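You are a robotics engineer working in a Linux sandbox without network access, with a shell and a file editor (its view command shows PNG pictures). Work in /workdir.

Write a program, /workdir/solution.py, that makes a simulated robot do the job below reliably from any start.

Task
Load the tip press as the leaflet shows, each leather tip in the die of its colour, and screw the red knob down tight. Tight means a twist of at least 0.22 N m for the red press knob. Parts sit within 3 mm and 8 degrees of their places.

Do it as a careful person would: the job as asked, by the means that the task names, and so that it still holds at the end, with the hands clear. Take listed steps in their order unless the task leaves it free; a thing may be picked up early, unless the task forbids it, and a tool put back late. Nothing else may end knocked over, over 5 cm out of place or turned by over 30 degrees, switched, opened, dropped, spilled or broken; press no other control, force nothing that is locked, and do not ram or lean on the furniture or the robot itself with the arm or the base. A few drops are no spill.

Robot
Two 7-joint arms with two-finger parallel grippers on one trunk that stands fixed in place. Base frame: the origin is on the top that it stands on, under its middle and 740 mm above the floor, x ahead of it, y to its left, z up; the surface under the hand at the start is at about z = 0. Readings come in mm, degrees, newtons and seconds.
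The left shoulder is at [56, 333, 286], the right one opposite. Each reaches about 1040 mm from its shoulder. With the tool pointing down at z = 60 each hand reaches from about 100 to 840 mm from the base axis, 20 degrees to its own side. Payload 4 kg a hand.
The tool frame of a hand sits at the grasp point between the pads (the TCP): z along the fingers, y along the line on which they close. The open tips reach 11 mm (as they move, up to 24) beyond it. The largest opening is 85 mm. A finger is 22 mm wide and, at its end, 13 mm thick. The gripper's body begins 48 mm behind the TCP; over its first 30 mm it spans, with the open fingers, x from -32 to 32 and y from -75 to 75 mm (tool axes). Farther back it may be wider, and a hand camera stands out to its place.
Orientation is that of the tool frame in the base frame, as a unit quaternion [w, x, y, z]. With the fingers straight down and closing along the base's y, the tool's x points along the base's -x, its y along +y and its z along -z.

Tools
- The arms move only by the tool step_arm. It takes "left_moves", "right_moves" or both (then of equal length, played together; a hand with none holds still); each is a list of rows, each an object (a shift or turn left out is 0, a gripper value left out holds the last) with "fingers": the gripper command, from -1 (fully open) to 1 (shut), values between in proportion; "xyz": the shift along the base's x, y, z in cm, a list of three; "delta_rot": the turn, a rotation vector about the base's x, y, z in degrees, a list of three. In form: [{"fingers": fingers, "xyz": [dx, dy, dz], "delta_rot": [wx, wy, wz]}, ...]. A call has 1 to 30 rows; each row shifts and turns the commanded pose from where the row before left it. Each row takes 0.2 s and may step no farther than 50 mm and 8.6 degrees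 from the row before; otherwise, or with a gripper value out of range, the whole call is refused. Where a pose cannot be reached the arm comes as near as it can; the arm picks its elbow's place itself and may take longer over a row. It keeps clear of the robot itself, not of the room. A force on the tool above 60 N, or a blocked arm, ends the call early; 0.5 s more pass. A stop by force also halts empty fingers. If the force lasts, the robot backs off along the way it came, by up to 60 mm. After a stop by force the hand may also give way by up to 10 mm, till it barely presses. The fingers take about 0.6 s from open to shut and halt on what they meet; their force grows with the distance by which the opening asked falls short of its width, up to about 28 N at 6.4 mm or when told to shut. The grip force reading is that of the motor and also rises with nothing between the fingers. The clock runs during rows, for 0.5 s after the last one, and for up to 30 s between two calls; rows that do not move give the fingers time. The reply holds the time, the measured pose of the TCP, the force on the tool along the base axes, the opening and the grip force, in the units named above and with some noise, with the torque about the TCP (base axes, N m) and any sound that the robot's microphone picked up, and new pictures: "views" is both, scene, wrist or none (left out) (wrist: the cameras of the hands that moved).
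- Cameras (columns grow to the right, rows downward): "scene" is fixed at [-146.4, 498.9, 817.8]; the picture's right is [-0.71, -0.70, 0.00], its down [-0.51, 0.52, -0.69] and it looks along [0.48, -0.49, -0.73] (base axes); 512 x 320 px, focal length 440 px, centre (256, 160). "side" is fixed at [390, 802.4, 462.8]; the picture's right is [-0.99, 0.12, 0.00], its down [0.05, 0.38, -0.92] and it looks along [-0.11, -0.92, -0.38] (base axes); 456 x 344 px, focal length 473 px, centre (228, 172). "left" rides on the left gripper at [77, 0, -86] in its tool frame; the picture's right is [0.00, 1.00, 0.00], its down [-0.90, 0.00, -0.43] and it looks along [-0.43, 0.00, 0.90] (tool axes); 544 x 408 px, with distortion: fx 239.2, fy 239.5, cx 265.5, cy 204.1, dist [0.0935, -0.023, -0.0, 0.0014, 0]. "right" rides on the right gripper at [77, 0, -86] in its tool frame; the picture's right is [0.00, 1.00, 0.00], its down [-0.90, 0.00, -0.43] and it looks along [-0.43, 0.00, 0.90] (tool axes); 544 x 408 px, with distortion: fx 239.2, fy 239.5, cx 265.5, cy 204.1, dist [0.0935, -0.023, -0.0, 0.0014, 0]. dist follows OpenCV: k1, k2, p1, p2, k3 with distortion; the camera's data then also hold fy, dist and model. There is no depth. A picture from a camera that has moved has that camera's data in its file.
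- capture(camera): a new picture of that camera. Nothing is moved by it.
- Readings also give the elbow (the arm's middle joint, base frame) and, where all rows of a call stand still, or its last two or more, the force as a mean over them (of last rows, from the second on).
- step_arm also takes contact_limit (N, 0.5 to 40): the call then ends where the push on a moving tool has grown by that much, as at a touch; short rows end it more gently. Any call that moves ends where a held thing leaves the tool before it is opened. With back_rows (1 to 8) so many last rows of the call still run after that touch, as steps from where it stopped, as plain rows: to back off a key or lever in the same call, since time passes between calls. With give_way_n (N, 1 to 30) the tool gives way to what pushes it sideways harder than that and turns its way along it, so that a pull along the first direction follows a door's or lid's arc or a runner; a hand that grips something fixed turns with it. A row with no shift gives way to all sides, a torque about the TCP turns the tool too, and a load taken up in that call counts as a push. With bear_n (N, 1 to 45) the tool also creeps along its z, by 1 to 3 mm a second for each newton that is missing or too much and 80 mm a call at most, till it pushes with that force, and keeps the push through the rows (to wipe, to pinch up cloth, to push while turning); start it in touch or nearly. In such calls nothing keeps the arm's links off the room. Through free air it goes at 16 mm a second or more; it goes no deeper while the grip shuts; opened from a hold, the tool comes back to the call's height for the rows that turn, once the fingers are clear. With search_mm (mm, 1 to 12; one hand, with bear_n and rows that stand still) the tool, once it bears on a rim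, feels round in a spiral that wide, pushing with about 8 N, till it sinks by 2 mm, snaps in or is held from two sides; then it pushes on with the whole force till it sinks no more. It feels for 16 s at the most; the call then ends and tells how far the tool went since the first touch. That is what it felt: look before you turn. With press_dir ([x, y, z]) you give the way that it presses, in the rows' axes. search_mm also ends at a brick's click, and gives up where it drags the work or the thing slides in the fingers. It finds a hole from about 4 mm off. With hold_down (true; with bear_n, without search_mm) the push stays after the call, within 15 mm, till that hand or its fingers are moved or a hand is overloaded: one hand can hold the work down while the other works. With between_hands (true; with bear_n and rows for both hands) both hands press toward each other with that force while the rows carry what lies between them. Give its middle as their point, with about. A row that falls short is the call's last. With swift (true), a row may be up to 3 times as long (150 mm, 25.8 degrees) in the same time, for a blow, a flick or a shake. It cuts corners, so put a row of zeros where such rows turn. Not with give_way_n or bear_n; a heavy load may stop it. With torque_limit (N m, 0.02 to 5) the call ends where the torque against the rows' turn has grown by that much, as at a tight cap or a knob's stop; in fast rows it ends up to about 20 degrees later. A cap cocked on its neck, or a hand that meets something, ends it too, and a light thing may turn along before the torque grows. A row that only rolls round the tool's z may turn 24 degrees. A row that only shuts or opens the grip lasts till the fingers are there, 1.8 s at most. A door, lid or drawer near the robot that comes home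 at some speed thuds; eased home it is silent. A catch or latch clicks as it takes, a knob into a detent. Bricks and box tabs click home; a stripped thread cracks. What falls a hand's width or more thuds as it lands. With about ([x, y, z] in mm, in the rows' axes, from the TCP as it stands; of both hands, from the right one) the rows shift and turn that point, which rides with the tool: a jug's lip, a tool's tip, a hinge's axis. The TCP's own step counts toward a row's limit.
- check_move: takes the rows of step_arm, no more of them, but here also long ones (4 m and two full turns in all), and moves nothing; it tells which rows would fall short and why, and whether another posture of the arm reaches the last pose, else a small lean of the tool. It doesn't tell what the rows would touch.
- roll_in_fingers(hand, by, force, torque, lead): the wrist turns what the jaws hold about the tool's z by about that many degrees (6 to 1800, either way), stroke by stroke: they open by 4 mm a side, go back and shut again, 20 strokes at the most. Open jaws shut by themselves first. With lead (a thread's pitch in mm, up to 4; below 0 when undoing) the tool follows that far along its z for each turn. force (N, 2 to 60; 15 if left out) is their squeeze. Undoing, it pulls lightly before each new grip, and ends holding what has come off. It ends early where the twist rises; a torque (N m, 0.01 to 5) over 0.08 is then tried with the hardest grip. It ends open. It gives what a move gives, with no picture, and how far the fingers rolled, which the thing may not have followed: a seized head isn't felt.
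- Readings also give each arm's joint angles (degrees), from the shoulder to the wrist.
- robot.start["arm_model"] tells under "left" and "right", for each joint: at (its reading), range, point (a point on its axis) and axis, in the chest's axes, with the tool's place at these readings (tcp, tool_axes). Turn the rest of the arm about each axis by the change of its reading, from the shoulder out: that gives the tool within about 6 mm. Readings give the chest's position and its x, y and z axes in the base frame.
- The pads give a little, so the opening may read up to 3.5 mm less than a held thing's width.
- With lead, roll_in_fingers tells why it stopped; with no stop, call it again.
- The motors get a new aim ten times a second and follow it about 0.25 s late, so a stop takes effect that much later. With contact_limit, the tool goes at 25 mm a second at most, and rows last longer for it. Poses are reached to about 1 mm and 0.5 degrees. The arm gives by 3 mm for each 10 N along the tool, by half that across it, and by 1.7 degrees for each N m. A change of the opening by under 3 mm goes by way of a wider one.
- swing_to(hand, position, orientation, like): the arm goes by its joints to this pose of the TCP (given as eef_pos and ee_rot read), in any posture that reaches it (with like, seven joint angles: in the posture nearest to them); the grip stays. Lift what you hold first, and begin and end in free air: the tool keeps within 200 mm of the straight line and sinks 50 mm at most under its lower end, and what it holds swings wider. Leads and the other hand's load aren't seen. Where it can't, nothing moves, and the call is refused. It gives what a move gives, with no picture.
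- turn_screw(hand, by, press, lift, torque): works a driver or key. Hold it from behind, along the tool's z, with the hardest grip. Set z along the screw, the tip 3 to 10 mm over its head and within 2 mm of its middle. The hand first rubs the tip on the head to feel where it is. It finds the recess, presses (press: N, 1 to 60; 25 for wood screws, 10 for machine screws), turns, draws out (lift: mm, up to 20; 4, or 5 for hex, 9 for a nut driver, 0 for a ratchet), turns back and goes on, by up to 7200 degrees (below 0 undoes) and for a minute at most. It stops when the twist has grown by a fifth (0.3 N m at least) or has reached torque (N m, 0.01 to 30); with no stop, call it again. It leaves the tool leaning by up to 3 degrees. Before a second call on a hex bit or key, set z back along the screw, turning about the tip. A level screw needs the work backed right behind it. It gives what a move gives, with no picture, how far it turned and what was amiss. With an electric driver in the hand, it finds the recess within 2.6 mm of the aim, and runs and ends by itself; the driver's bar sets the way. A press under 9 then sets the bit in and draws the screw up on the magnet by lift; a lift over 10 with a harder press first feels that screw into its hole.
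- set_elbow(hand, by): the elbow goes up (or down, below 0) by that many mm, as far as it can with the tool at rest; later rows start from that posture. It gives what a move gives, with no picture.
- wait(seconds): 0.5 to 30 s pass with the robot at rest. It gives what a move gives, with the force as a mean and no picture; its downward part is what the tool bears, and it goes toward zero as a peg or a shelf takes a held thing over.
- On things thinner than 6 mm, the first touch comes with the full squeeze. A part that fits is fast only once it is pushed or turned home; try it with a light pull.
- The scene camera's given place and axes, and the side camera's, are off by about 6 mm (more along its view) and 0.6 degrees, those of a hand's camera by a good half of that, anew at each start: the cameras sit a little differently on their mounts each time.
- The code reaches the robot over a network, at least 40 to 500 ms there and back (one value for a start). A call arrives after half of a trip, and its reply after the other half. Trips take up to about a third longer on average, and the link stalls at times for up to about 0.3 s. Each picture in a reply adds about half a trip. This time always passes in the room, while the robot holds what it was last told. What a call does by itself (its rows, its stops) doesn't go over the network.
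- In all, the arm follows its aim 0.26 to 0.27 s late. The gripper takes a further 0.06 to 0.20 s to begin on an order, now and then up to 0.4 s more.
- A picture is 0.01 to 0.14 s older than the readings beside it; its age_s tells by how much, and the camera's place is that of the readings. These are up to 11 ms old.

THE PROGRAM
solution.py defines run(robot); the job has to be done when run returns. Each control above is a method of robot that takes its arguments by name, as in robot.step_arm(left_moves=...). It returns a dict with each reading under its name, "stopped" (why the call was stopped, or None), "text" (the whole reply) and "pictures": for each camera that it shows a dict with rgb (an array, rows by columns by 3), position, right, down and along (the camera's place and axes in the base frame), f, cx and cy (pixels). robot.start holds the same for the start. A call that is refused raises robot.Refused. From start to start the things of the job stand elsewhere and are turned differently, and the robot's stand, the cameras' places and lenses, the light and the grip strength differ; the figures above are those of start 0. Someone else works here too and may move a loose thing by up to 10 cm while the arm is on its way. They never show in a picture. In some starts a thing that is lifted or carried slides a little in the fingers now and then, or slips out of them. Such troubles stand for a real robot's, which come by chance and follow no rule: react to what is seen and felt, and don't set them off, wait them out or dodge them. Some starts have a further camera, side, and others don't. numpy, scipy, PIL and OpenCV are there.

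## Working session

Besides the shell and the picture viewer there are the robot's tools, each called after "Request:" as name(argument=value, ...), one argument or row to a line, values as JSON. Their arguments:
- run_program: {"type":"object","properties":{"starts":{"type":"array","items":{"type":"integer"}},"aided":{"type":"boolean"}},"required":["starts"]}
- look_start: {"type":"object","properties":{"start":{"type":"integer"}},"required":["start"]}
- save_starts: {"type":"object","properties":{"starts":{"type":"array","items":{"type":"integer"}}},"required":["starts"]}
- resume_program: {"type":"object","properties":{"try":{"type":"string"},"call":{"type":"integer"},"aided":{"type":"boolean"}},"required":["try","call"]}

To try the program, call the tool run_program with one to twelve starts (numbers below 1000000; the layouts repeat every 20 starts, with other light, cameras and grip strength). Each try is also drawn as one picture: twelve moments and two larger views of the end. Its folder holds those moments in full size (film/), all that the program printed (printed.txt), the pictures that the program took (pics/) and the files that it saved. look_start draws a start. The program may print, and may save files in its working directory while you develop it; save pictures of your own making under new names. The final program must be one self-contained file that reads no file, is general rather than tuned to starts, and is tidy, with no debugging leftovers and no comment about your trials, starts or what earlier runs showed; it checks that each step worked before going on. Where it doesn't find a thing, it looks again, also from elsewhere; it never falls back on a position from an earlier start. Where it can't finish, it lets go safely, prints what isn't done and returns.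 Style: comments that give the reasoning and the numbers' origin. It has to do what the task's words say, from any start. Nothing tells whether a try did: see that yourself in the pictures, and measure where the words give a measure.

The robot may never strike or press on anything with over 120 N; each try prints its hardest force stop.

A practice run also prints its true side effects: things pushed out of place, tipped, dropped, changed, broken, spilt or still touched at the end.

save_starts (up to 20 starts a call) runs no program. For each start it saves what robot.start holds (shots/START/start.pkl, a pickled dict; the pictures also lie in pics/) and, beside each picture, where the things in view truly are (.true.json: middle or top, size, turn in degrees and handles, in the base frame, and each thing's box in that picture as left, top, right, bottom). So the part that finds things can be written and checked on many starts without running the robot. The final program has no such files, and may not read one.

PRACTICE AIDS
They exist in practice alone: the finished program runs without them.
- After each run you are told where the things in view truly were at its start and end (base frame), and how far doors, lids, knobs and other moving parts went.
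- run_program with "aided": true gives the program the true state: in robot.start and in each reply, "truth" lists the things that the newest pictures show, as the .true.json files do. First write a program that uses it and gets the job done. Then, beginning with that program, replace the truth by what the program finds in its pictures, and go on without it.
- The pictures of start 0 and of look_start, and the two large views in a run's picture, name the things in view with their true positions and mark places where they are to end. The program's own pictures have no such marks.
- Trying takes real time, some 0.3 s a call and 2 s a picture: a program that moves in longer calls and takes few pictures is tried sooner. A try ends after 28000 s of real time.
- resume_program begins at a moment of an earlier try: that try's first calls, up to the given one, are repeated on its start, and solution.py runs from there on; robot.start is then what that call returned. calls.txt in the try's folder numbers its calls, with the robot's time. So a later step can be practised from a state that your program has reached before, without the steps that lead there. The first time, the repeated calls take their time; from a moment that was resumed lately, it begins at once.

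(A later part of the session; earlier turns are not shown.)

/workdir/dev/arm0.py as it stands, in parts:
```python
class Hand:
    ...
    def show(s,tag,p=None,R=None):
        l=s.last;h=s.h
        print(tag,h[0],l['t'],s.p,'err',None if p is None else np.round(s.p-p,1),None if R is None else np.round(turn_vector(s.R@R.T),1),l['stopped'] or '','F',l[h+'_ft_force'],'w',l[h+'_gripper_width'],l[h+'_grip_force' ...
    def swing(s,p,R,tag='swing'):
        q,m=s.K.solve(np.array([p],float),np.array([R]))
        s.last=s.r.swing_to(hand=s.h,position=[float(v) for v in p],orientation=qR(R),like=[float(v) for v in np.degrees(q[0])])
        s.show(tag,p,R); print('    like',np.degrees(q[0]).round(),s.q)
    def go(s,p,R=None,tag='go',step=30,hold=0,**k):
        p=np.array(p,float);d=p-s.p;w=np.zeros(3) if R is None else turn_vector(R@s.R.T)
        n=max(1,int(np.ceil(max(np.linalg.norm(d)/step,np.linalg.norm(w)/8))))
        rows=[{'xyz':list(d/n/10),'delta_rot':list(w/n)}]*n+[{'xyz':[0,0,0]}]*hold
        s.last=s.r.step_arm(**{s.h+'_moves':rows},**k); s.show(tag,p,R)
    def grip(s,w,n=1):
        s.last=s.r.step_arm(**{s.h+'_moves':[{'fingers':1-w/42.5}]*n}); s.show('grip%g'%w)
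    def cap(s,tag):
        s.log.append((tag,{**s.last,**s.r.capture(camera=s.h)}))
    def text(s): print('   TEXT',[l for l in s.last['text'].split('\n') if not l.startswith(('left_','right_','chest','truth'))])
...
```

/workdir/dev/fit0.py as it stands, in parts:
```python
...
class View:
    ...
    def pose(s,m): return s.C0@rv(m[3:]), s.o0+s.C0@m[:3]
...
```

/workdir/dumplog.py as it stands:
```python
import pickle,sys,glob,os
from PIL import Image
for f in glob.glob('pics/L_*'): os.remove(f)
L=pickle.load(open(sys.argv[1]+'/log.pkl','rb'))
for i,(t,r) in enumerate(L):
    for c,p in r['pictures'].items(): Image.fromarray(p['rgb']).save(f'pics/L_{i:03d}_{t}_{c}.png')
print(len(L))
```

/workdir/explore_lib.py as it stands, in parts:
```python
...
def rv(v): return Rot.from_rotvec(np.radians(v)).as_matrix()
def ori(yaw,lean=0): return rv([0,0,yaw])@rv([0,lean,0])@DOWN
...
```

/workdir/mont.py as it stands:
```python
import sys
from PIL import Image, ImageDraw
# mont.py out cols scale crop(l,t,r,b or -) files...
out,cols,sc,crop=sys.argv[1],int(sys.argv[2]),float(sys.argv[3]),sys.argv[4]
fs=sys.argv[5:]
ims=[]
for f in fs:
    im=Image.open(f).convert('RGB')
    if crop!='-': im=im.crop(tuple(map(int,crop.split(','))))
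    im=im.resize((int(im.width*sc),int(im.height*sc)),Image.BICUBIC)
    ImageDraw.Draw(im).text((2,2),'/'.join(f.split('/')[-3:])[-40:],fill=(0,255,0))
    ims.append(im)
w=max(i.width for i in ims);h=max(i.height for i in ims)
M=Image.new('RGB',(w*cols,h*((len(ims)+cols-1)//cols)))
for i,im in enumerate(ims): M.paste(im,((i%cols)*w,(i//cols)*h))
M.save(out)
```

View /workdir/pics/a.png

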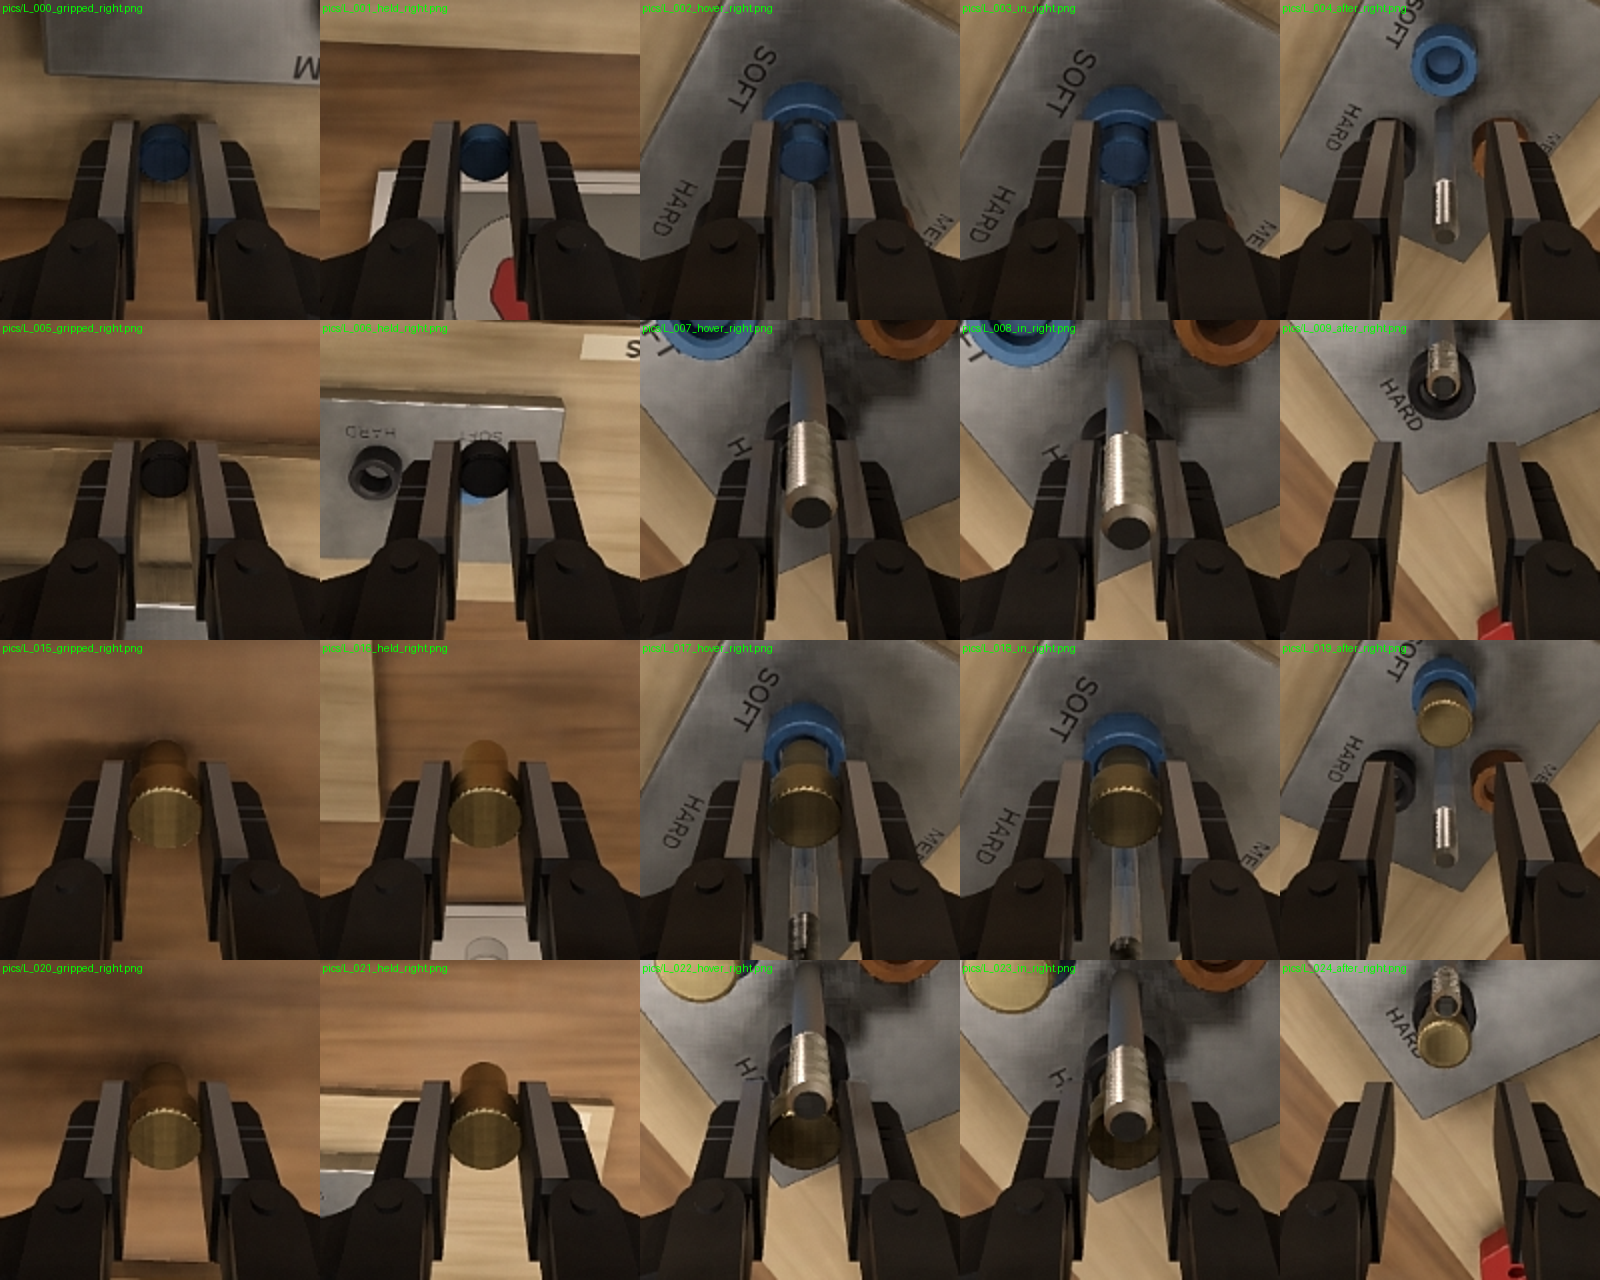

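```bash
cd /workdir; tail -2 runs/005_start0/calls.txt; cat explore_lib.py dev/kin.py dev/arm0.py > solution.py; cat >> solution.py <<'E'
def run(robot):
    log=[];Z=np.array([0,0,1.])
    if 'arm_model' not in robot.start:
        d=pickle.load(open('/workdir/shots/0/start.pkl','rb')); robot.start={**d,**robot.start,**robot.wait(seconds=.5)}
    elif 'right_eef_pos' not in robot.start: robot.start={**robot.start,**robot.wait(seconds=.5)}
    L=Hand(robot,'left',log);H=Hand(robot,'right',log)
    def tr(n):
        r=robot.capture(camera='scene'); print([(t['name'],t['centre'],t['yaw'],t['tilt']) for t in r['truth'] if any(k in t['name'] for k in n)])
    try:
        B=np.array([308.45,-32.4,9])
        H.go([*H.p[:2],160])
        R=rv([7,0,0])@ori(-40);ax=-R[:,2];P=np.array([338,-271,15])-10*ax
        T=P+ax*(9+23.5)
        H.swing(T+120*Z,R);H.grip(46);H.go(T+25*ax,R);H.cap('pre');H.go(T+6*ax,R);H.go(T,R);H.grip(0);H.cap('gripped')
        off=H.R.T@(P-H.p);print(off);H.go(T+120*Z);H.cap('held');H.last=robot.wait(seconds=2);H.show('weight')
        R=ori(0);T=B+85*Z-R@off
        H.swing(T+30*Z,R)
        for dz in (12,4): H.go(T+dz*Z,R,tag='dz%d'%dz)
        H.cap('hover')
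        H.last=robot.step_arm(right_moves=[{'xyz':[0,0,0]}]*3,bear_n=6,search_mm=4);H.show('search',T);H.text();H.cap('in');tr(['plate'])
        if H.p[2]>T[2]-30:
            H.last=robot.step_arm(right_moves=[{'xyz':[0,0,0]}]*15,bear_n=6);H.show('bear',T);H.text()
        H.grip(40);H.go([*H.p[:2],170]);H.cap('after');tr(['plate'])
        P=np.array([245,-203,9.]);R=ori(-36+22.5);T=P+Z*(8+22.5)
        H.swing(T+120*Z,R);H.grip(58);H.go(T+25*Z,R);H.cap('pre');H.go(T+6*Z,R);H.go(T,R);H.grip(0);H.cap('gripped')
        off=H.R.T@(P-H.p);print(off);H.go(T+130*Z);H.cap('held')
        R=ori(0);T=B+85*Z-R@off
        H.swing(T+30*Z,R)
        for dz in (12,4): H.go(T+dz*Z,R,tag='dz%d'%dz)
        H.cap('hover')
        H.last=robot.step_arm(right_moves=[{'xyz':[0,0,0]}]*3,bear_n=6,search_mm=4);H.show('search',T);H.text();H.cap('in');tr(['knob'])
        for i in range(3):
            H.last=robot.step_arm(right_moves=[{'delta_rot':[0,0,-10]}]*9,bear_n=5,torque_limit=.15);H.show('turn',T);H.text();print(H.last['right_torque']);tr(['knob'])
    finally: pickle.dump(log,open('log.pkl','wb'))
E
```

```text
138 202.9 s step_arm
139 203.1 s capture
```

Request:
resume_program(
  try="runs/005_start0",
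  call=138,
  aided=true,
)

```text
start 0: the program ran to its end; ended at 296 s after 46 calls; force stops 0; side effects: tp knob is still touched; picture: runs/006_start0/film.png
truly, at the start (base frame, mm): tip press base middle [308.0, -32.0, 52.0], turned -93.0 degrees; blue leather tip middle [385.0, -78.0, 13.0], turned 60.0 degrees; brass plunger middle [406.0, 209.0, 14.0], turned 76.0 degrees; brown leather tip middle [256.0, 237.0, 4.0], turned 10.0 degrees; brass plunger middle [313.0, 223.0, 14.0], turned 146.0 degrees; black leather tip middle [222.0, -3.0, 13.0], turned 27.0 degrees; brass plunger middle [149.0, 96.0, 14.0], turned 22.0 degrees; pressure plate middle [338.0, -271.0, 15.0], turned 108.0 degrees; red press knob middle [245.0, -203.0, 20.0], turned -36.0 degrees; tip press board middle [313.0, -33.0, 5.0], turned -93.0 degrees; tip press leaflet middle [582.0, 73.0, 133.0], turned -90.0 degrees
truly, at the end (base frame, mm): tip press base middle [305.0, -38.0, 52.0], turned -93.0 degrees; blue leather tip middle [293.0, -13.0, 29.0], turned -11.0 degrees; brass plunger middle [333.0, -39.0, 47.0], turned -106.0 degrees; brown leather tip middle [333.0, -39.0, 29.0], turned -173.0 degrees; brass plunger middle [292.0, -12.0, 47.0], turned 84.0 degrees; black leather tip middle [290.0, -61.0, 29.0], turned -94.0 degrees; brass plunger middle [289.0, -61.0, 47.0], turned -101.0 degrees; pressure plate middle [306.0, -38.0, 71.0], turned 149.0 degrees; red press knob middle [305.0, -38.0, 98.0], turned 62.0 degrees; tip press board middle [313.0, -35.0, 5.0], turned -93.0 degrees; tip press leaflet middle [582.0, 73.0, 133.0], turned -90.0 degrees
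0, 0)]
grip40 r 238.7 [308.4 -32.3  94.3] err None None  F [-0.3, -0.4, 0.6] w 39.4 0.1 
go r 240.2 [308.8 -32.1 170.3] err [0.4 0.2 0.3] None  F [-0.2, -1.2, -0.4] w 39.4 0.1 
[('pressure plate', [309.0, -32.0, 71.0], 149.0, 0)]
swing r 243.1 [ 245.3 -203.4  159.7] err [ 0.3 -0.4  0.2] [0.2 0.1 0.2]  F [0.4, -0.9, 0.2] w 39.4 0.1 
    like [ 34.   2.  -0. 136.   0.  41. 132.] [ 31.7   2.4  -2.1 136.5  -0.2  40.9 133. ]
grip58 r 244.4 [ 245.3 -203.   159.6] err None None  F [-0.3, 0.7, -0.3] w 57.6 0.2 
go r 246.8 [ 244.8 -201.7   64.3] err [-0.2  1.3 -0.2] [-0.4 -0.1 -0.2]  F [0.0, 0.5, 0.3] w 57.6 0.0 
go r 252.1 [ 244.7 -203.3   45. ] err [-0.3 -0.3 -0.5] [-0.1  0.1  0.2]  F [0.1, 0.2, -0.1] w 57.6 0.0 
go r 253.2 [ 246.  -203.4   40.3] err [ 1.  -0.4  0.8] [ 0.   0.2 -0.3]  F [0.2, -0.5, 0.0] w 57.6 0.2 
grip0 r 255.2 [ 246.  -203.4   40.2] err None None  F [0.2, -0.1, -1.1] w 39.7 27.8 
[ 1.0042455   0.15981348 31.20201837]
go r 257.4 [ 244.2 -204.9  169.2] err [-0.8 -1.9 -0.3] None  F [0.7, 0.9, -0.4] w 39.7 27.7 
swing r 264.1 [309.4 -32.1 155. ] err [-0.1  0.5 -0.2] [ 0.   0.  -0.2]  F [0.2, -0.1, 0.2] w 39.7 27.4 
    like [ 50.  22.  -0. 111.   0.  48. 130.] [ 48.4  21.9  -1.9 110.6   1.   47.6 128.9]
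dz12 r 265.1 [309.8 -33.3 138. ] err [ 0.3 -0.7  0.8] [0.  0.  0.3]  F [-0.1, 0.2, -0.1] w 39.7 27.8 
dz4 r 266.1 [308.9 -32.7 128.7] err [-0.6 -0.1 -0.5] [ 0.   0.  -0.2]  F [0.3, -0.1, -0.3] w 39.7 28.1 
search r 284.7 [306.9 -38.1 118.1] err [-2.6 -5.5 -7.1] None  F [-1.0, -0.3, 8.9] w 39.0 27.2 
   TEXT ['t: 284.7', "right joints allow a turn about the tool's z of: [360.0, -110.0]", 'the right tool went since the first touch: [-2.9, -5.5, -1.3]']
[('red press knob', [304.0, -38.0, 99.0], -28.0, 0)]
turn r 288.5 [304.4 -39.8 117.9] err [-5.1 -7.2 -7.3] None  F [-5.6, -2.9, 6.5] w 39.0 27.8 
   TEXT ['t: 288.5', "right joints allow a turn about the tool's z of: [280.0, -200.0]"]
[0.03, -0.11, 0.01]
[('red press knob', [305.0, -38.0, 98.0], -118.0, 0)]
turn r 292.0 [302.6 -37.3 117.5] err [-6.9 -4.7 -7.7] None  F [-7.2, 4.1, 5.1] w 39.0 28.4 
   TEXT ['t: 292.0', "right joints allow a turn about the tool's z of: [190.0, -290.0]"]
[0.0, 0.25, 0.01]
[('red press knob', [305.0, -38.0, 98.0], 153.0, 0)]
turn r 295.5 [305.2 -35.7 117.1] err [-4.3 -3.1 -8.1] None  F [-3.1, 4.2, 2.9] w 39.0 28.1 
   TEXT ['t: 295.5', "right joints allow a turn about the tool's z of: [100.0, -360.0]"]
[0.21, -0.04, 0.03]
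[('red press knob', [305.0, -38.0, 98.0], 62.0, 0)]
```

```bash
cd /workdir; head -24 runs/006_start0/printed.txt | cut -c1-200; python3 dumplog.py runs/006_start0; python3 mont.py pics/a.png 4 1.6 146,130,386,370 pics/L_*;  tail -3 runs/006_start0/calls.txt; sed -n '/B=np.array/q;p' solution.py > /tmp/head.py; cp /tmp/head.py solution.py; cat >> solution.py <<'E'
        H.grip(52);H.go([305,-37.7,H.p[2]],ori(0) if 0 else None);H.go([305,-37.7,H.p[2]]);H.cap('open')
        for i in range(5):
            H.last=robot.roll_in_fingers(hand='right',by=720,force=15,torque=.3,lead=1.25);H.show('roll');H.text();print(H.last['right_torque'],H.q);tr(['knob','base']);H.cap('rolled')
            if 'twist' in H.last['text'] and i>1: break
    finally: pickle.dump(log,open('log.pkl','wb'))
E
```

```text
go r 199.1 [338.1 -35.8 160.9] err [-0.4 -0.3  0.9] None  F [0.3, -0.2, -0.6] w 26.8 0.0 
swing r 209.8 [ 337.8 -274.1  157.5] err [-0.2 -0.4  0.2] [-0.2 -0.1 -0.2]  F [0.1, 0.2, -0.3] w 26.8 0.1 
    like [  3.  10.  -1. 129. -10.  41. 144.] [  1.4   9.7  -2.6 129.   -9.7  41.2 143.1]
grip46 r 210.9 [ 337.8 -274.1  157.5] err None None  F [0.4, 0.2, -0.4] w 45.6 0.0 
go r 212.5 [ 337.7 -277.    61.5] err [-0.3 -0.2 -0.6] [0.2 0.  0.2]  F [-0.3, 0.1, 0.7] w 45.6 0.0 
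go r 213.8 [ 339.  -274.2   42.6] err [ 1.   0.3 -0.7] [0.2 0.2 0.2]  F [0.1, 1.0, 0.1] w 45.6 0.0 
go r 214.8 [ 337.  -273.1   38. ] err [-1.   0.6  0.7] [-0.2 -0.3 -0.3]  F [-0.4, 0.8, -0.5] w 45.6 0.1 
grip0 r 216.7 [ 337.1 -273.1   38.1] err None None  F [0.0, 0.3, 0.8] w 25.0 27.6 
[-9.62955372e-01 -2.54104618e-02  3.31900121e+01]
go r 218.7 [ 337.7 -275.1  157. ] err [-0.3 -1.4 -0.3] None  F [0.6, -0.7, -1.4] w 25.0 27.6 
weight r 221.8 [ 338.  -275.   156.6] err None None  F [0.0, 0.4, -1.5] w 25.0 28.0 
swing r 224.8 [307.3 -31.9 157.1] err [-0.2  0.5 -0.1] [0.  0.  0.1]  F [0.2, 0.2, -0.1] w 25.0 27.9 
    like [ 50.  21.  -0. 111.   0.  48. 130.] [ 48.   21.6  -2.8 110.6   1.4  47.9 128.5]
dz12 r 225.7 [307.9 -32.2 138.2] err [ 0.4  0.2 -1. ] [0. 0. 0.]  F [0.3, -0.3, -1.5] w 25.0 27.8 
dz4 r 226.7 [307.  -32.7 132. ] err [-0.5 -0.3  0.8] [0. 0. 0.]  F [0.1, -0.5, -1.2] w 25.0 27.5 
search r 236.6 [308.3 -32.4  94.3] err [  0.8  -0.  -32.9] None stopped in row 3 (right hand): it sank and bears again, or is held from two sides; the commanded pose is now the measured one F [0.3, -0
   TEXT ['t: 236.6', "right joints allow a turn about the tool's z of: [360.0, -110.0]", 'the right tool went since the first touch: [1.1, 0.4, -0.1]', 'stopped in row 3 (right hand): it sank and bear
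[('pressure plate', [309.0, -32.0, 71.0], 149.0, 0)]
grip40 r 238.7 [308.4 -32.3  94.3] err None None  F [-0.3, -0.4, 0.6] w 39.4 0.1 
go r 240.2 [308.8 -32.1 170.3] err [0.4 0.2 0.3] None  F [-0.2, -1.2, -0.4] w 39.4 0.1 
[('pressure plate', [309.0, -32.0, 71.0], 149.0, 0)]
swing r 243.1 [ 245.3 -203.4  159.7] err [ 0.3 -0.4  0.2] [0.2 0.1 0.2]  F [0.4, -0.9, 0.2] w 39.4 0.1 
    like [ 34.   2.  -0. 136.   0.  41. 132.] [ 31.7   2.4  -2.1 136.5  -0.2  40.9 133. ]
grip58 r 244.4 [ 245.3 -203.   159.6] err None None  F [-0.3, 0.7, -0.3] w 57.6 0.2 
11
182 292.2 s capture
183 295.5 s step_arm
184 295.8 s capture
```

View /workdir/pics/a.png

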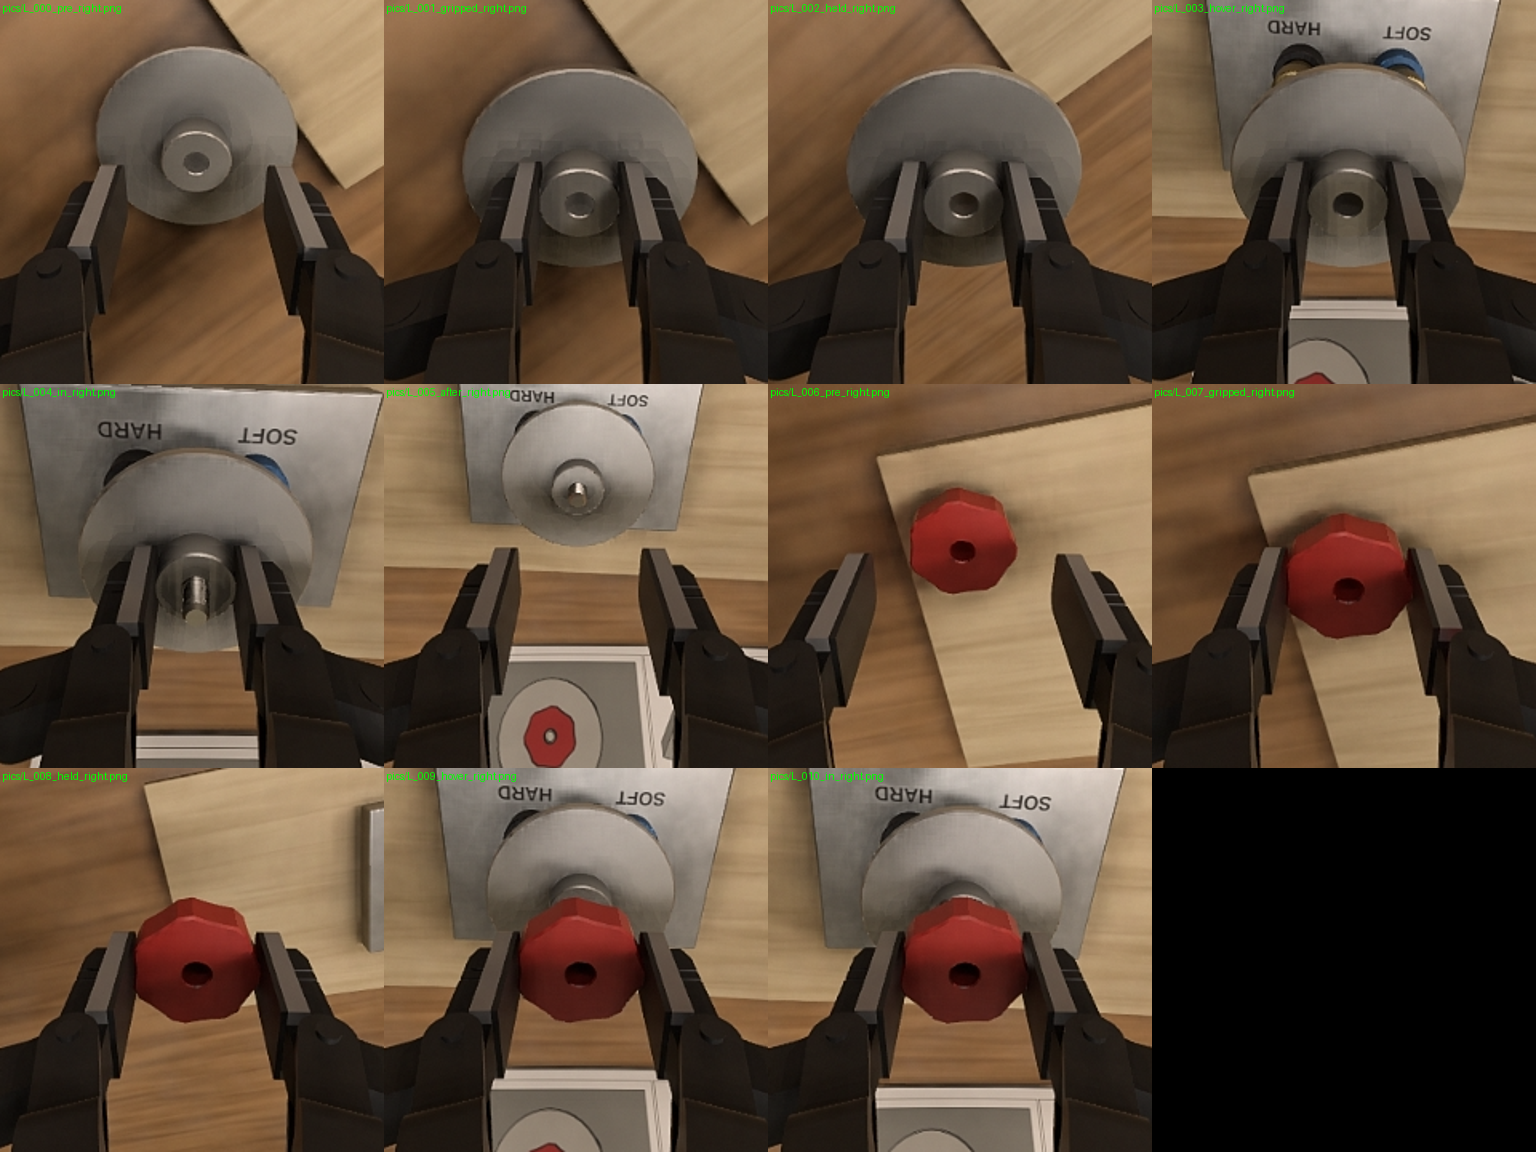

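Request:
resume_program(
  try="runs/006_start0",
  call=183,
  aided=true,
)

```text
start 0: the program ran to its end; ended at 478 s after 13 calls; force stops 0; side effects: none; picture: runs/007_start0/film.png
truly, at the start (base frame, mm): tip press base middle [308.0, -32.0, 52.0], turned -93.0 degrees; blue leather tip middle [385.0, -78.0, 13.0], turned 60.0 degrees; brass plunger middle [406.0, 209.0, 14.0], turned 76.0 degrees; brown leather tip middle [256.0, 237.0, 4.0], turned 10.0 degrees; brass plunger middle [313.0, 223.0, 14.0], turned 146.0 degrees; black leather tip middle [222.0, -3.0, 13.0], turned 27.0 degrees; brass plunger middle [149.0, 96.0, 14.0], turned 22.0 degrees; pressure plate middle [338.0, -271.0, 15.0], turned 108.0 degrees; red press knob middle [245.0, -203.0, 20.0], turned -36.0 degrees; tip press board middle [313.0, -33.0, 5.0], turned -93.0 degrees; tip press leaflet middle [582.0, 73.0, 133.0], turned -90.0 degrees
truly, at the end (base frame, mm): tip press base middle [307.0, -35.0, 52.0], turned -93.0 degrees; brass plunger middle [294.0, -10.0, 47.0], turned 84.0 degrees; pressure plate middle [308.0, -36.0, 71.0], turned 149.0 degrees; red press knob middle [307.0, -35.0, 91.0], turned -64.0 degrees; tip press board middle [313.0, -35.0, 5.0], turned -93.0 degrees; tip press leaflet middle [582.0, 73.0, 133.0], turned -90.0 degrees
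grip52 r 297.5 [307.2 -32.9 117.6] err None None  F [0.3, -0.3, -0.7] w 52.2 0.1 
go r 298.4 [305.8 -42.1 115.4] err [ 0.8 -4.4 -2.2] None  F [0.2, -0.3, 0.8] w 52.2 0.0 
go r 299.4 [305.3 -37.5 115.7] err [0.3 0.2 0.3] None  F [0.2, -0.4, -0.2] w 52.2 0.1 
roll r 359.8 [307.2 -35.2 113.5] err None None  F [-0.2, -0.4, -0.4] w 57.5 0.0 
   TEXT ['t: 359.8', 'fingers rolled: 720.0', 'strokes: 5']
[0.02, 0.0, 0.01] [  74.5   28.6   35.1  115.1  -24.8   43.9 -113.7]
[('tip press base', [307.0, -35.0, 52.0], -93.0, 0), ('red press knob', [307.0, -35.0, 95.0], 61.0, 0)]
roll r 421.1 [307.4 -35.3 111.9] err None None  F [-0.1, 1.6, -0.1] w 58.0 0.1 
   TEXT ['t: 421.1', 'fingers rolled: 720.0', 'strokes: 5']
[-0.01, -0.03, 0.01] [  71.8   27.9   32.   115.7  -24.2   42.5 -114.2]
[('tip press base', [307.0, -35.0, 52.0], -93.0, 0), ('red press knob', [307.0, -35.0, 93.0], 61.0, 0)]
roll r 476.9 [307.3 -35.9 111.3] err None None the twist at the wrist rose to the torque asked for F [0.1, 0.2, 0.4] w 58.0 0.1 
   TEXT ['t: 476.9', 'fingers rolled: 478.0', 'strokes: 5', 'stopped: the twist at the wrist rose to the torque asked for']
[-0.02, -0.01, 0.0] [ 52.   25.8   4.8 115.1  -5.9  39.  -16.6]
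[('tip press base', [307.0, -35.0, 52.0], -93.0, 0), ('red press knob', [307.0, -35.0, 91.0], -64.0, 0)]
```

```bash
cd /workdir
cat explore_lib.py dev/kin.py dev/arm0.py > solution.py; cat >> solution.py <<'E'
def run(robot):
    log=[];L=Hand(robot,'left',log);H=Hand(robot,'right',log)
    try:
        for h,s in ((L,1),(H,-1)):
            h.go([h.p[0]-40,h.p[1],max(340,h.p[2])])
        for h,s in ((L,1),(H,-1)):
            h.go([340,s*430,300],ori(s*50),step=45)
        for h,s in ((L,1),(H,-1)):
            for p,yaw,lean in (([357,250,230],0,0),([357,50,230],0,0),([263,60,210],0,25),([263,230,210],0,25)):
                h.go([p[0],s*p[1],p[2]],ori(s*yaw,lean),hold=2,views='wrist',step=45);log.append(('survey',h.last));print(h.q)
            h.go([340,s*430,300],ori(s*50),step=45)
        if abs(robot.start['left_eef_pos'][0]-420.2)<1:
            for h,s in ((L,1),(H,-1)):
                h.swing([300,s*200,330],ori(s*45,-60));h.cap('room')
                h.swing([330,s*100,330],ori(s*70,-60));h.cap('room')
                h.swing([340,s*430,300],ori(s*50))
    finally: pickle.dump(log,open('log.pkl','wb'))
E
```

```text
(no output)
```

Request:
run_program(
  starts=[11,5],
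  aided=true,
)

```text
start 11: the program ran to its end; ended at 66 s after 24 calls; force stops 0; side effects: none; picture: runs/008_start11/film.png
truly, at the start (base frame, mm): tip press base middle [294.0, 89.0, 52.0], turned 18.0 degrees; blue leather tip middle [169.0, 257.0, 4.0], turned 119.0 degrees; brass plunger middle [77.0, 100.0, 14.0], turned -47.0 degrees; brown leather tip middle [433.0, 161.0, 4.0], turned 81.0 degrees; brass plunger middle [159.0, -31.0, 14.0], turned -18.0 degrees; black leather tip middle [329.0, 200.0, 13.0], turned -16.0 degrees; brass plunger middle [452.0, 35.0, 14.0], turned -31.0 degrees; pressure plate middle [271.0, -130.0, 19.0], turned 75.0 degrees; red press knob middle [153.0, 138.0, 11.0], turned 66.0 degrees; tip press leaflet middle [569.0, 76.0, 133.0], turned -96.0 degrees; tip press board middle [318.0, 40.0, 5.0], turned -90.0 degrees
truly, at the end (base frame, mm): tip press base middle [294.0, 89.0, 52.0], turned 18.0 degrees; blue leather tip middle [169.0, 257.0, 4.0], turned 119.0 degrees; brass plunger middle [77.0, 100.0, 14.0], turned -47.0 degrees; brown leather tip middle [433.0, 161.0, 4.0], turned 81.0 degrees; brass plunger middle [159.0, -31.0, 14.0], turned -18.0 degrees; brass plunger middle [452.0, 35.0, 14.0], turned -31.0 degrees; pressure plate middle [271.0, -130.0, 19.0], turned 75.0 degrees; red press knob middle [153.0, 138.0, 11.0], turned 66.0 degrees
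8] [0.2 0.3 0.3]  F [0.4, 0.3, -0.3] w 85.1 0.1 
[-47.   28.2 -86.1 114.5  30.8  67.2 127.9]
go l 12.7 [358.5  50.8 231.5] err [1.5 0.8 1.5] [ 0.  -0.3 -0.1]  F [0.0, -0.2, 0.2] w 85.1 0.1 
[ -0.4  33.6 -67.9  98.2  33.1  71.  104.5]
go l 14.8 [260.9  61.1 208.5] err [-2.1  1.1 -1.5] [ 0. -0.  0.]  F [-0.6, 0.1, 0.8] w 85.1 0.1 
[ -3.   43.8 -71.1 100.   18.9  75.7 107.3]
go l 16.8 [264.3 231.3 207.7] err [ 1.3  1.3 -2.3] [-0.1 -0.   0. ]  F [-0.2, -1.0, -0.2] w 85.1 0.2 
[-35.4  39.8 -80.2 113.8  21.1  78.5 123.7]
go l 19.1 [335.5 429.8 304.6] err [-4.5 -0.2  4.6] [-0.2  0.2  0.1]  F [-0.5, -0.4, 0.0] w 85.1 0.0 
go r 22.4 [ 358.1 -252.9  228.9] err [ 1.1 -2.9 -1.1] [-0.1  0.1  0.1]  F [0.1, 0.1, 0.9] w 85.0 0.0 
[ 25.8   5.5  12.6 116.6  -1.3  58.3 167.5]
go r 24.7 [357.8 -49.9 229.3] err [ 0.8  0.1 -0.7] [-0.1  0.1  0.1]  F [-0.2, -0.7, -0.1] w 85.0 0.1 
[ 47.6  18.2   6.1  99.7  -2.1  62.4 139.2]
go r 26.7 [263.  -57.9 210. ] err [0.  2.1 0. ] [-0.  -0.3 -0.1]  F [-0.4, 0.5, -0.7] w 85.0 0.1 
[ 41.7  23.9   3.5 100.8 -16.9  75.9 148.8]
go r 28.8 [ 261.4 -228.4  211.7] err [-1.6  1.6  1.7] [ 0.1  0.1 -0.2]  F [0.0, -0.8, -0.3] w 85.0 0.0 
[ 25.2  14.5  10.5 115.4  -9.2  74.9 169.6]
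go r 31.2 [ 339.5 -433.   300.8] err [-0.5 -3.   0.8] [-0.2  0.4 -0.1]  F [1.0, -1.1, 0.3] w 85.0 0.2 
swing l 39.9 [299.9 199.4 329.5] err [-0.1 -0.6 -0.5] [ 0.  -0.2  0.1]  F [0.0, -0.4, 0.3] w 85.1 0.0 
    like [ 82.  12.   1. 120.  45.  92.  37.] [ 78.   12.8  -3.4 119.7  44.9  92.8  36.1]
swing l 42.7 [329.7 100.2 330.1] err [-0.3  0.2  0.1] [ 0.  -0.1  0. ]  F [-0.2, 0.3, 0.5] w 85.1 0.0 
    like [ 71.  34.   2.  84.  36. 110.  38.] [ 70.5  34.1   1.5  84.1  36.4 109.6  38.1]
swing l 49.7 [340.  430.  300.1] err [0.  0.  0.1] [-0.   0.1  0.2]  F [0.2, 0.6, 0.0] w 85.1 0.1 
    like [-20.  -0.  -0. 108.  -0.  72. 150.] [-9.400e+00 -5.000e-01  1.050e+01  1.084e+02  1.000e-01  7.210e+01
  1.497e+02]
swing r 56.3 [ 300.1 -199.8  329.9] err [ 0.1  0.2 -0.1] [ 0.   0.3 -0. ]  F [0.3, 0.1, -0.9] w 85.0 0.0 
    like [ 82.  12.   1. 120.  45.  92.  37.] [ 77.9  12.6  -3.4 119.6  44.8  92.7  36.6]
swing r 59.1 [ 330.1 -100.   330.4] err [0.1 0.  0.4] [0.1 0.  0. ]  F [0.1, 0.6, -0.9] w 85.0 0.0 
    like [ 71.  34.   2.  84.  36. 110.  38.] [ 70.2  34.2   1.2  84.   36.5 109.8  38. ]
swing r 66.0 [ 340.2 -429.7  299.6] err [ 0.2  0.3 -0.4] [-0.1  0.2 -0.1]  F [0.3, 0.7, -0.8] w 85.0 0.0 
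    like [-20.  -0.  -0. 108.   0.  72. 150.] [ -9.6  -0.4  10.1 108.4   0.2  72.1 149.6]

start 5: the program ran to its end; ended at 31 s after 14 calls; force stops 0; side effects: none; picture: runs/008_start5/film.png
truly, at the start (base frame, mm): tip press base middle [179.0, 190.0, 47.0], turned -87.0 degrees; blue leather tip middle [276.0, 177.0, 4.0], turned -100.0 degrees; brass plunger middle [213.0, 2.0, 23.0], turned -79.0 degrees; brass plunger middle [54.0, -89.0, 14.0], turned 169.0 degrees; black leather tip middle [299.0, 114.0, 13.0], turned -22.0 degrees; brass plunger middle [209.0, -112.0, 23.0], turned -79.0 degrees; pressure plate middle [81.0, -224.0, 10.0], turned -104.0 degrees; red press knob middle [75.0, 99.0, 11.0], turned 122.0 degrees; tip press leaflet middle [469.0, -33.0, 133.0], turned -92.0 degrees; tip press board middle [230.0, -73.0, 5.0], turned -93.0 degrees
truly, at the end (base frame, mm): tip press base middle [179.0, 190.0, 47.0], turned -87.0 degrees; blue leather tip middle [276.0, 177.0, 4.0], turned -100.0 degrees; brass plunger middle [213.0, 2.0, 23.0], turned -79.0 degrees; brass plunger middle [54.0, -89.0, 14.0], turned 169.0 degrees; brass plunger middle [209.0, -112.0, 23.0], turned -79.0 degrees; pressure plate middle [81.0, -224.0, 10.0], turned -104.0 degrees; red press knob middle [75.0, 99.0, 11.0], turned 122.0 degrees
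go l 1.1 [441.8 340.1 340.2] err [-0.2  0.2  0.2] None  F [-0.1, 0.0, -0.3] w 85.2 0.0 
go r 2.3 [413.6 -73.3 354.3] err [-0.1  0.8 -0.2] None  F [0.5, -0.2, -0.1] w 85.3 0.1 
go l 4.7 [341.3 429.3 299.9] err [ 1.3 -0.7 -0.1] [-0.3  0.   0.2]  F [0.6, -0.2, -0.7] w 85.2 0.0 
go r 7.4 [ 339.8 -430.7  299.5] err [-0.2 -0.7 -0.5] [0.  0.1 0.1]  F [0.6, -0.3, -1.0] w 85.3 0.0 
go l 10.1 [355.6 251.  229.7] err [-1.4  1.  -0.3] [ 0.3  0.  -0.2]  F [0.6, -1.3, 0.5] w 85.2 0.0 
[  81.7   40.1  107.2  118.1  -38.6   78.7 -140.7]
go l 12.4 [356.4  49.4 231.1] err [-0.6 -0.6  1.1] [ 0.   0.1 -0.1]  F [0.0, -0.3, -0.9] w 85.2 0.1 
[  94.2   53.2  101.5  101.3  -51.7   92.4 -168.2]
go l 14.6 [264.6  60.2 209.4] err [ 1.6  0.2 -0.6] [0.1 0.1 0.3]  F [-0.2, -0.3, 0.6] w 85.2 0.1 
[  86.5   52.    89.2  102.4  -47.2  106.2 -167.1]
go l 16.7 [262.5 229.9 210.3] err [-0.5 -0.1  0.3] [-0.  -0.  -0.1]  F [-0.4, 0.6, -0.2] w 85.2 0.0 
[  74.    42.9   93.1  117.   -30.7   92.8 -144.7]
go l 19.2 [340.2 430.7 298.7] err [ 0.2  0.7 -1.3] [0.  0.  0.3]  F [-0.3, -0.2, -0.3] w 85.2 0.0 
go r 21.9 [ 357.5 -249.3  230.6] err [0.5 0.7 0.6] [ 0.2  0.1 -0.3]  F [0.6, -0.2, 0.2] w 85.3 0.0 
[  7.    5.8  -8.5 115.8   0.7  58.5 164. ]
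go r 24.2 [356.7 -50.  230.8] err [-0.3  0.   0.8] [-0.2 -0.2  0.1]  F [-0.2, -0.4, 0.0] w 85.3 0.1 
[ 31.6  19.  -15.8  99.2   6.1  62.7 130.7]
go r 26.4 [263.9 -60.9 210.4] err [ 0.9 -0.9  0.4] [ 0.3 -0.   0.2]  F [0.1, -0.5, 0.0] w 85.3 0.0 
[ 24.   25.7 -20.6 100.3  -8.8  73.9 140. ]
go r 28.5 [ 263.2 -231.3  209.7] err [ 0.2 -1.3 -0.3] [-0.   0.2 -0.1]  F [-0.4, 0.9, -0.5] w 85.3 0.1 
[  4.8  15.7 -14.  114.7  -4.4  73.9 162.9]
go r 31.0 [ 338.8 -429.6  299. ] err [-1.2  0.4 -1. ] [-0.3 -0.  -0.1]  F [0.3, -0.4, -0.3] w 85.3 0.0
```

```bash
cd /workdir; python3 dumplog.py runs/008_start11; python3 mont.py pics/a.png 3 1 - pics/L_*; sed -i '1i print=lambda *a,**k:None' solution.py; sed -i "s/if abs(robot.start\['left_eef_pos'\]\[0\]-420.2)<1:/if 0:/" solution.py
```

```text
12
```

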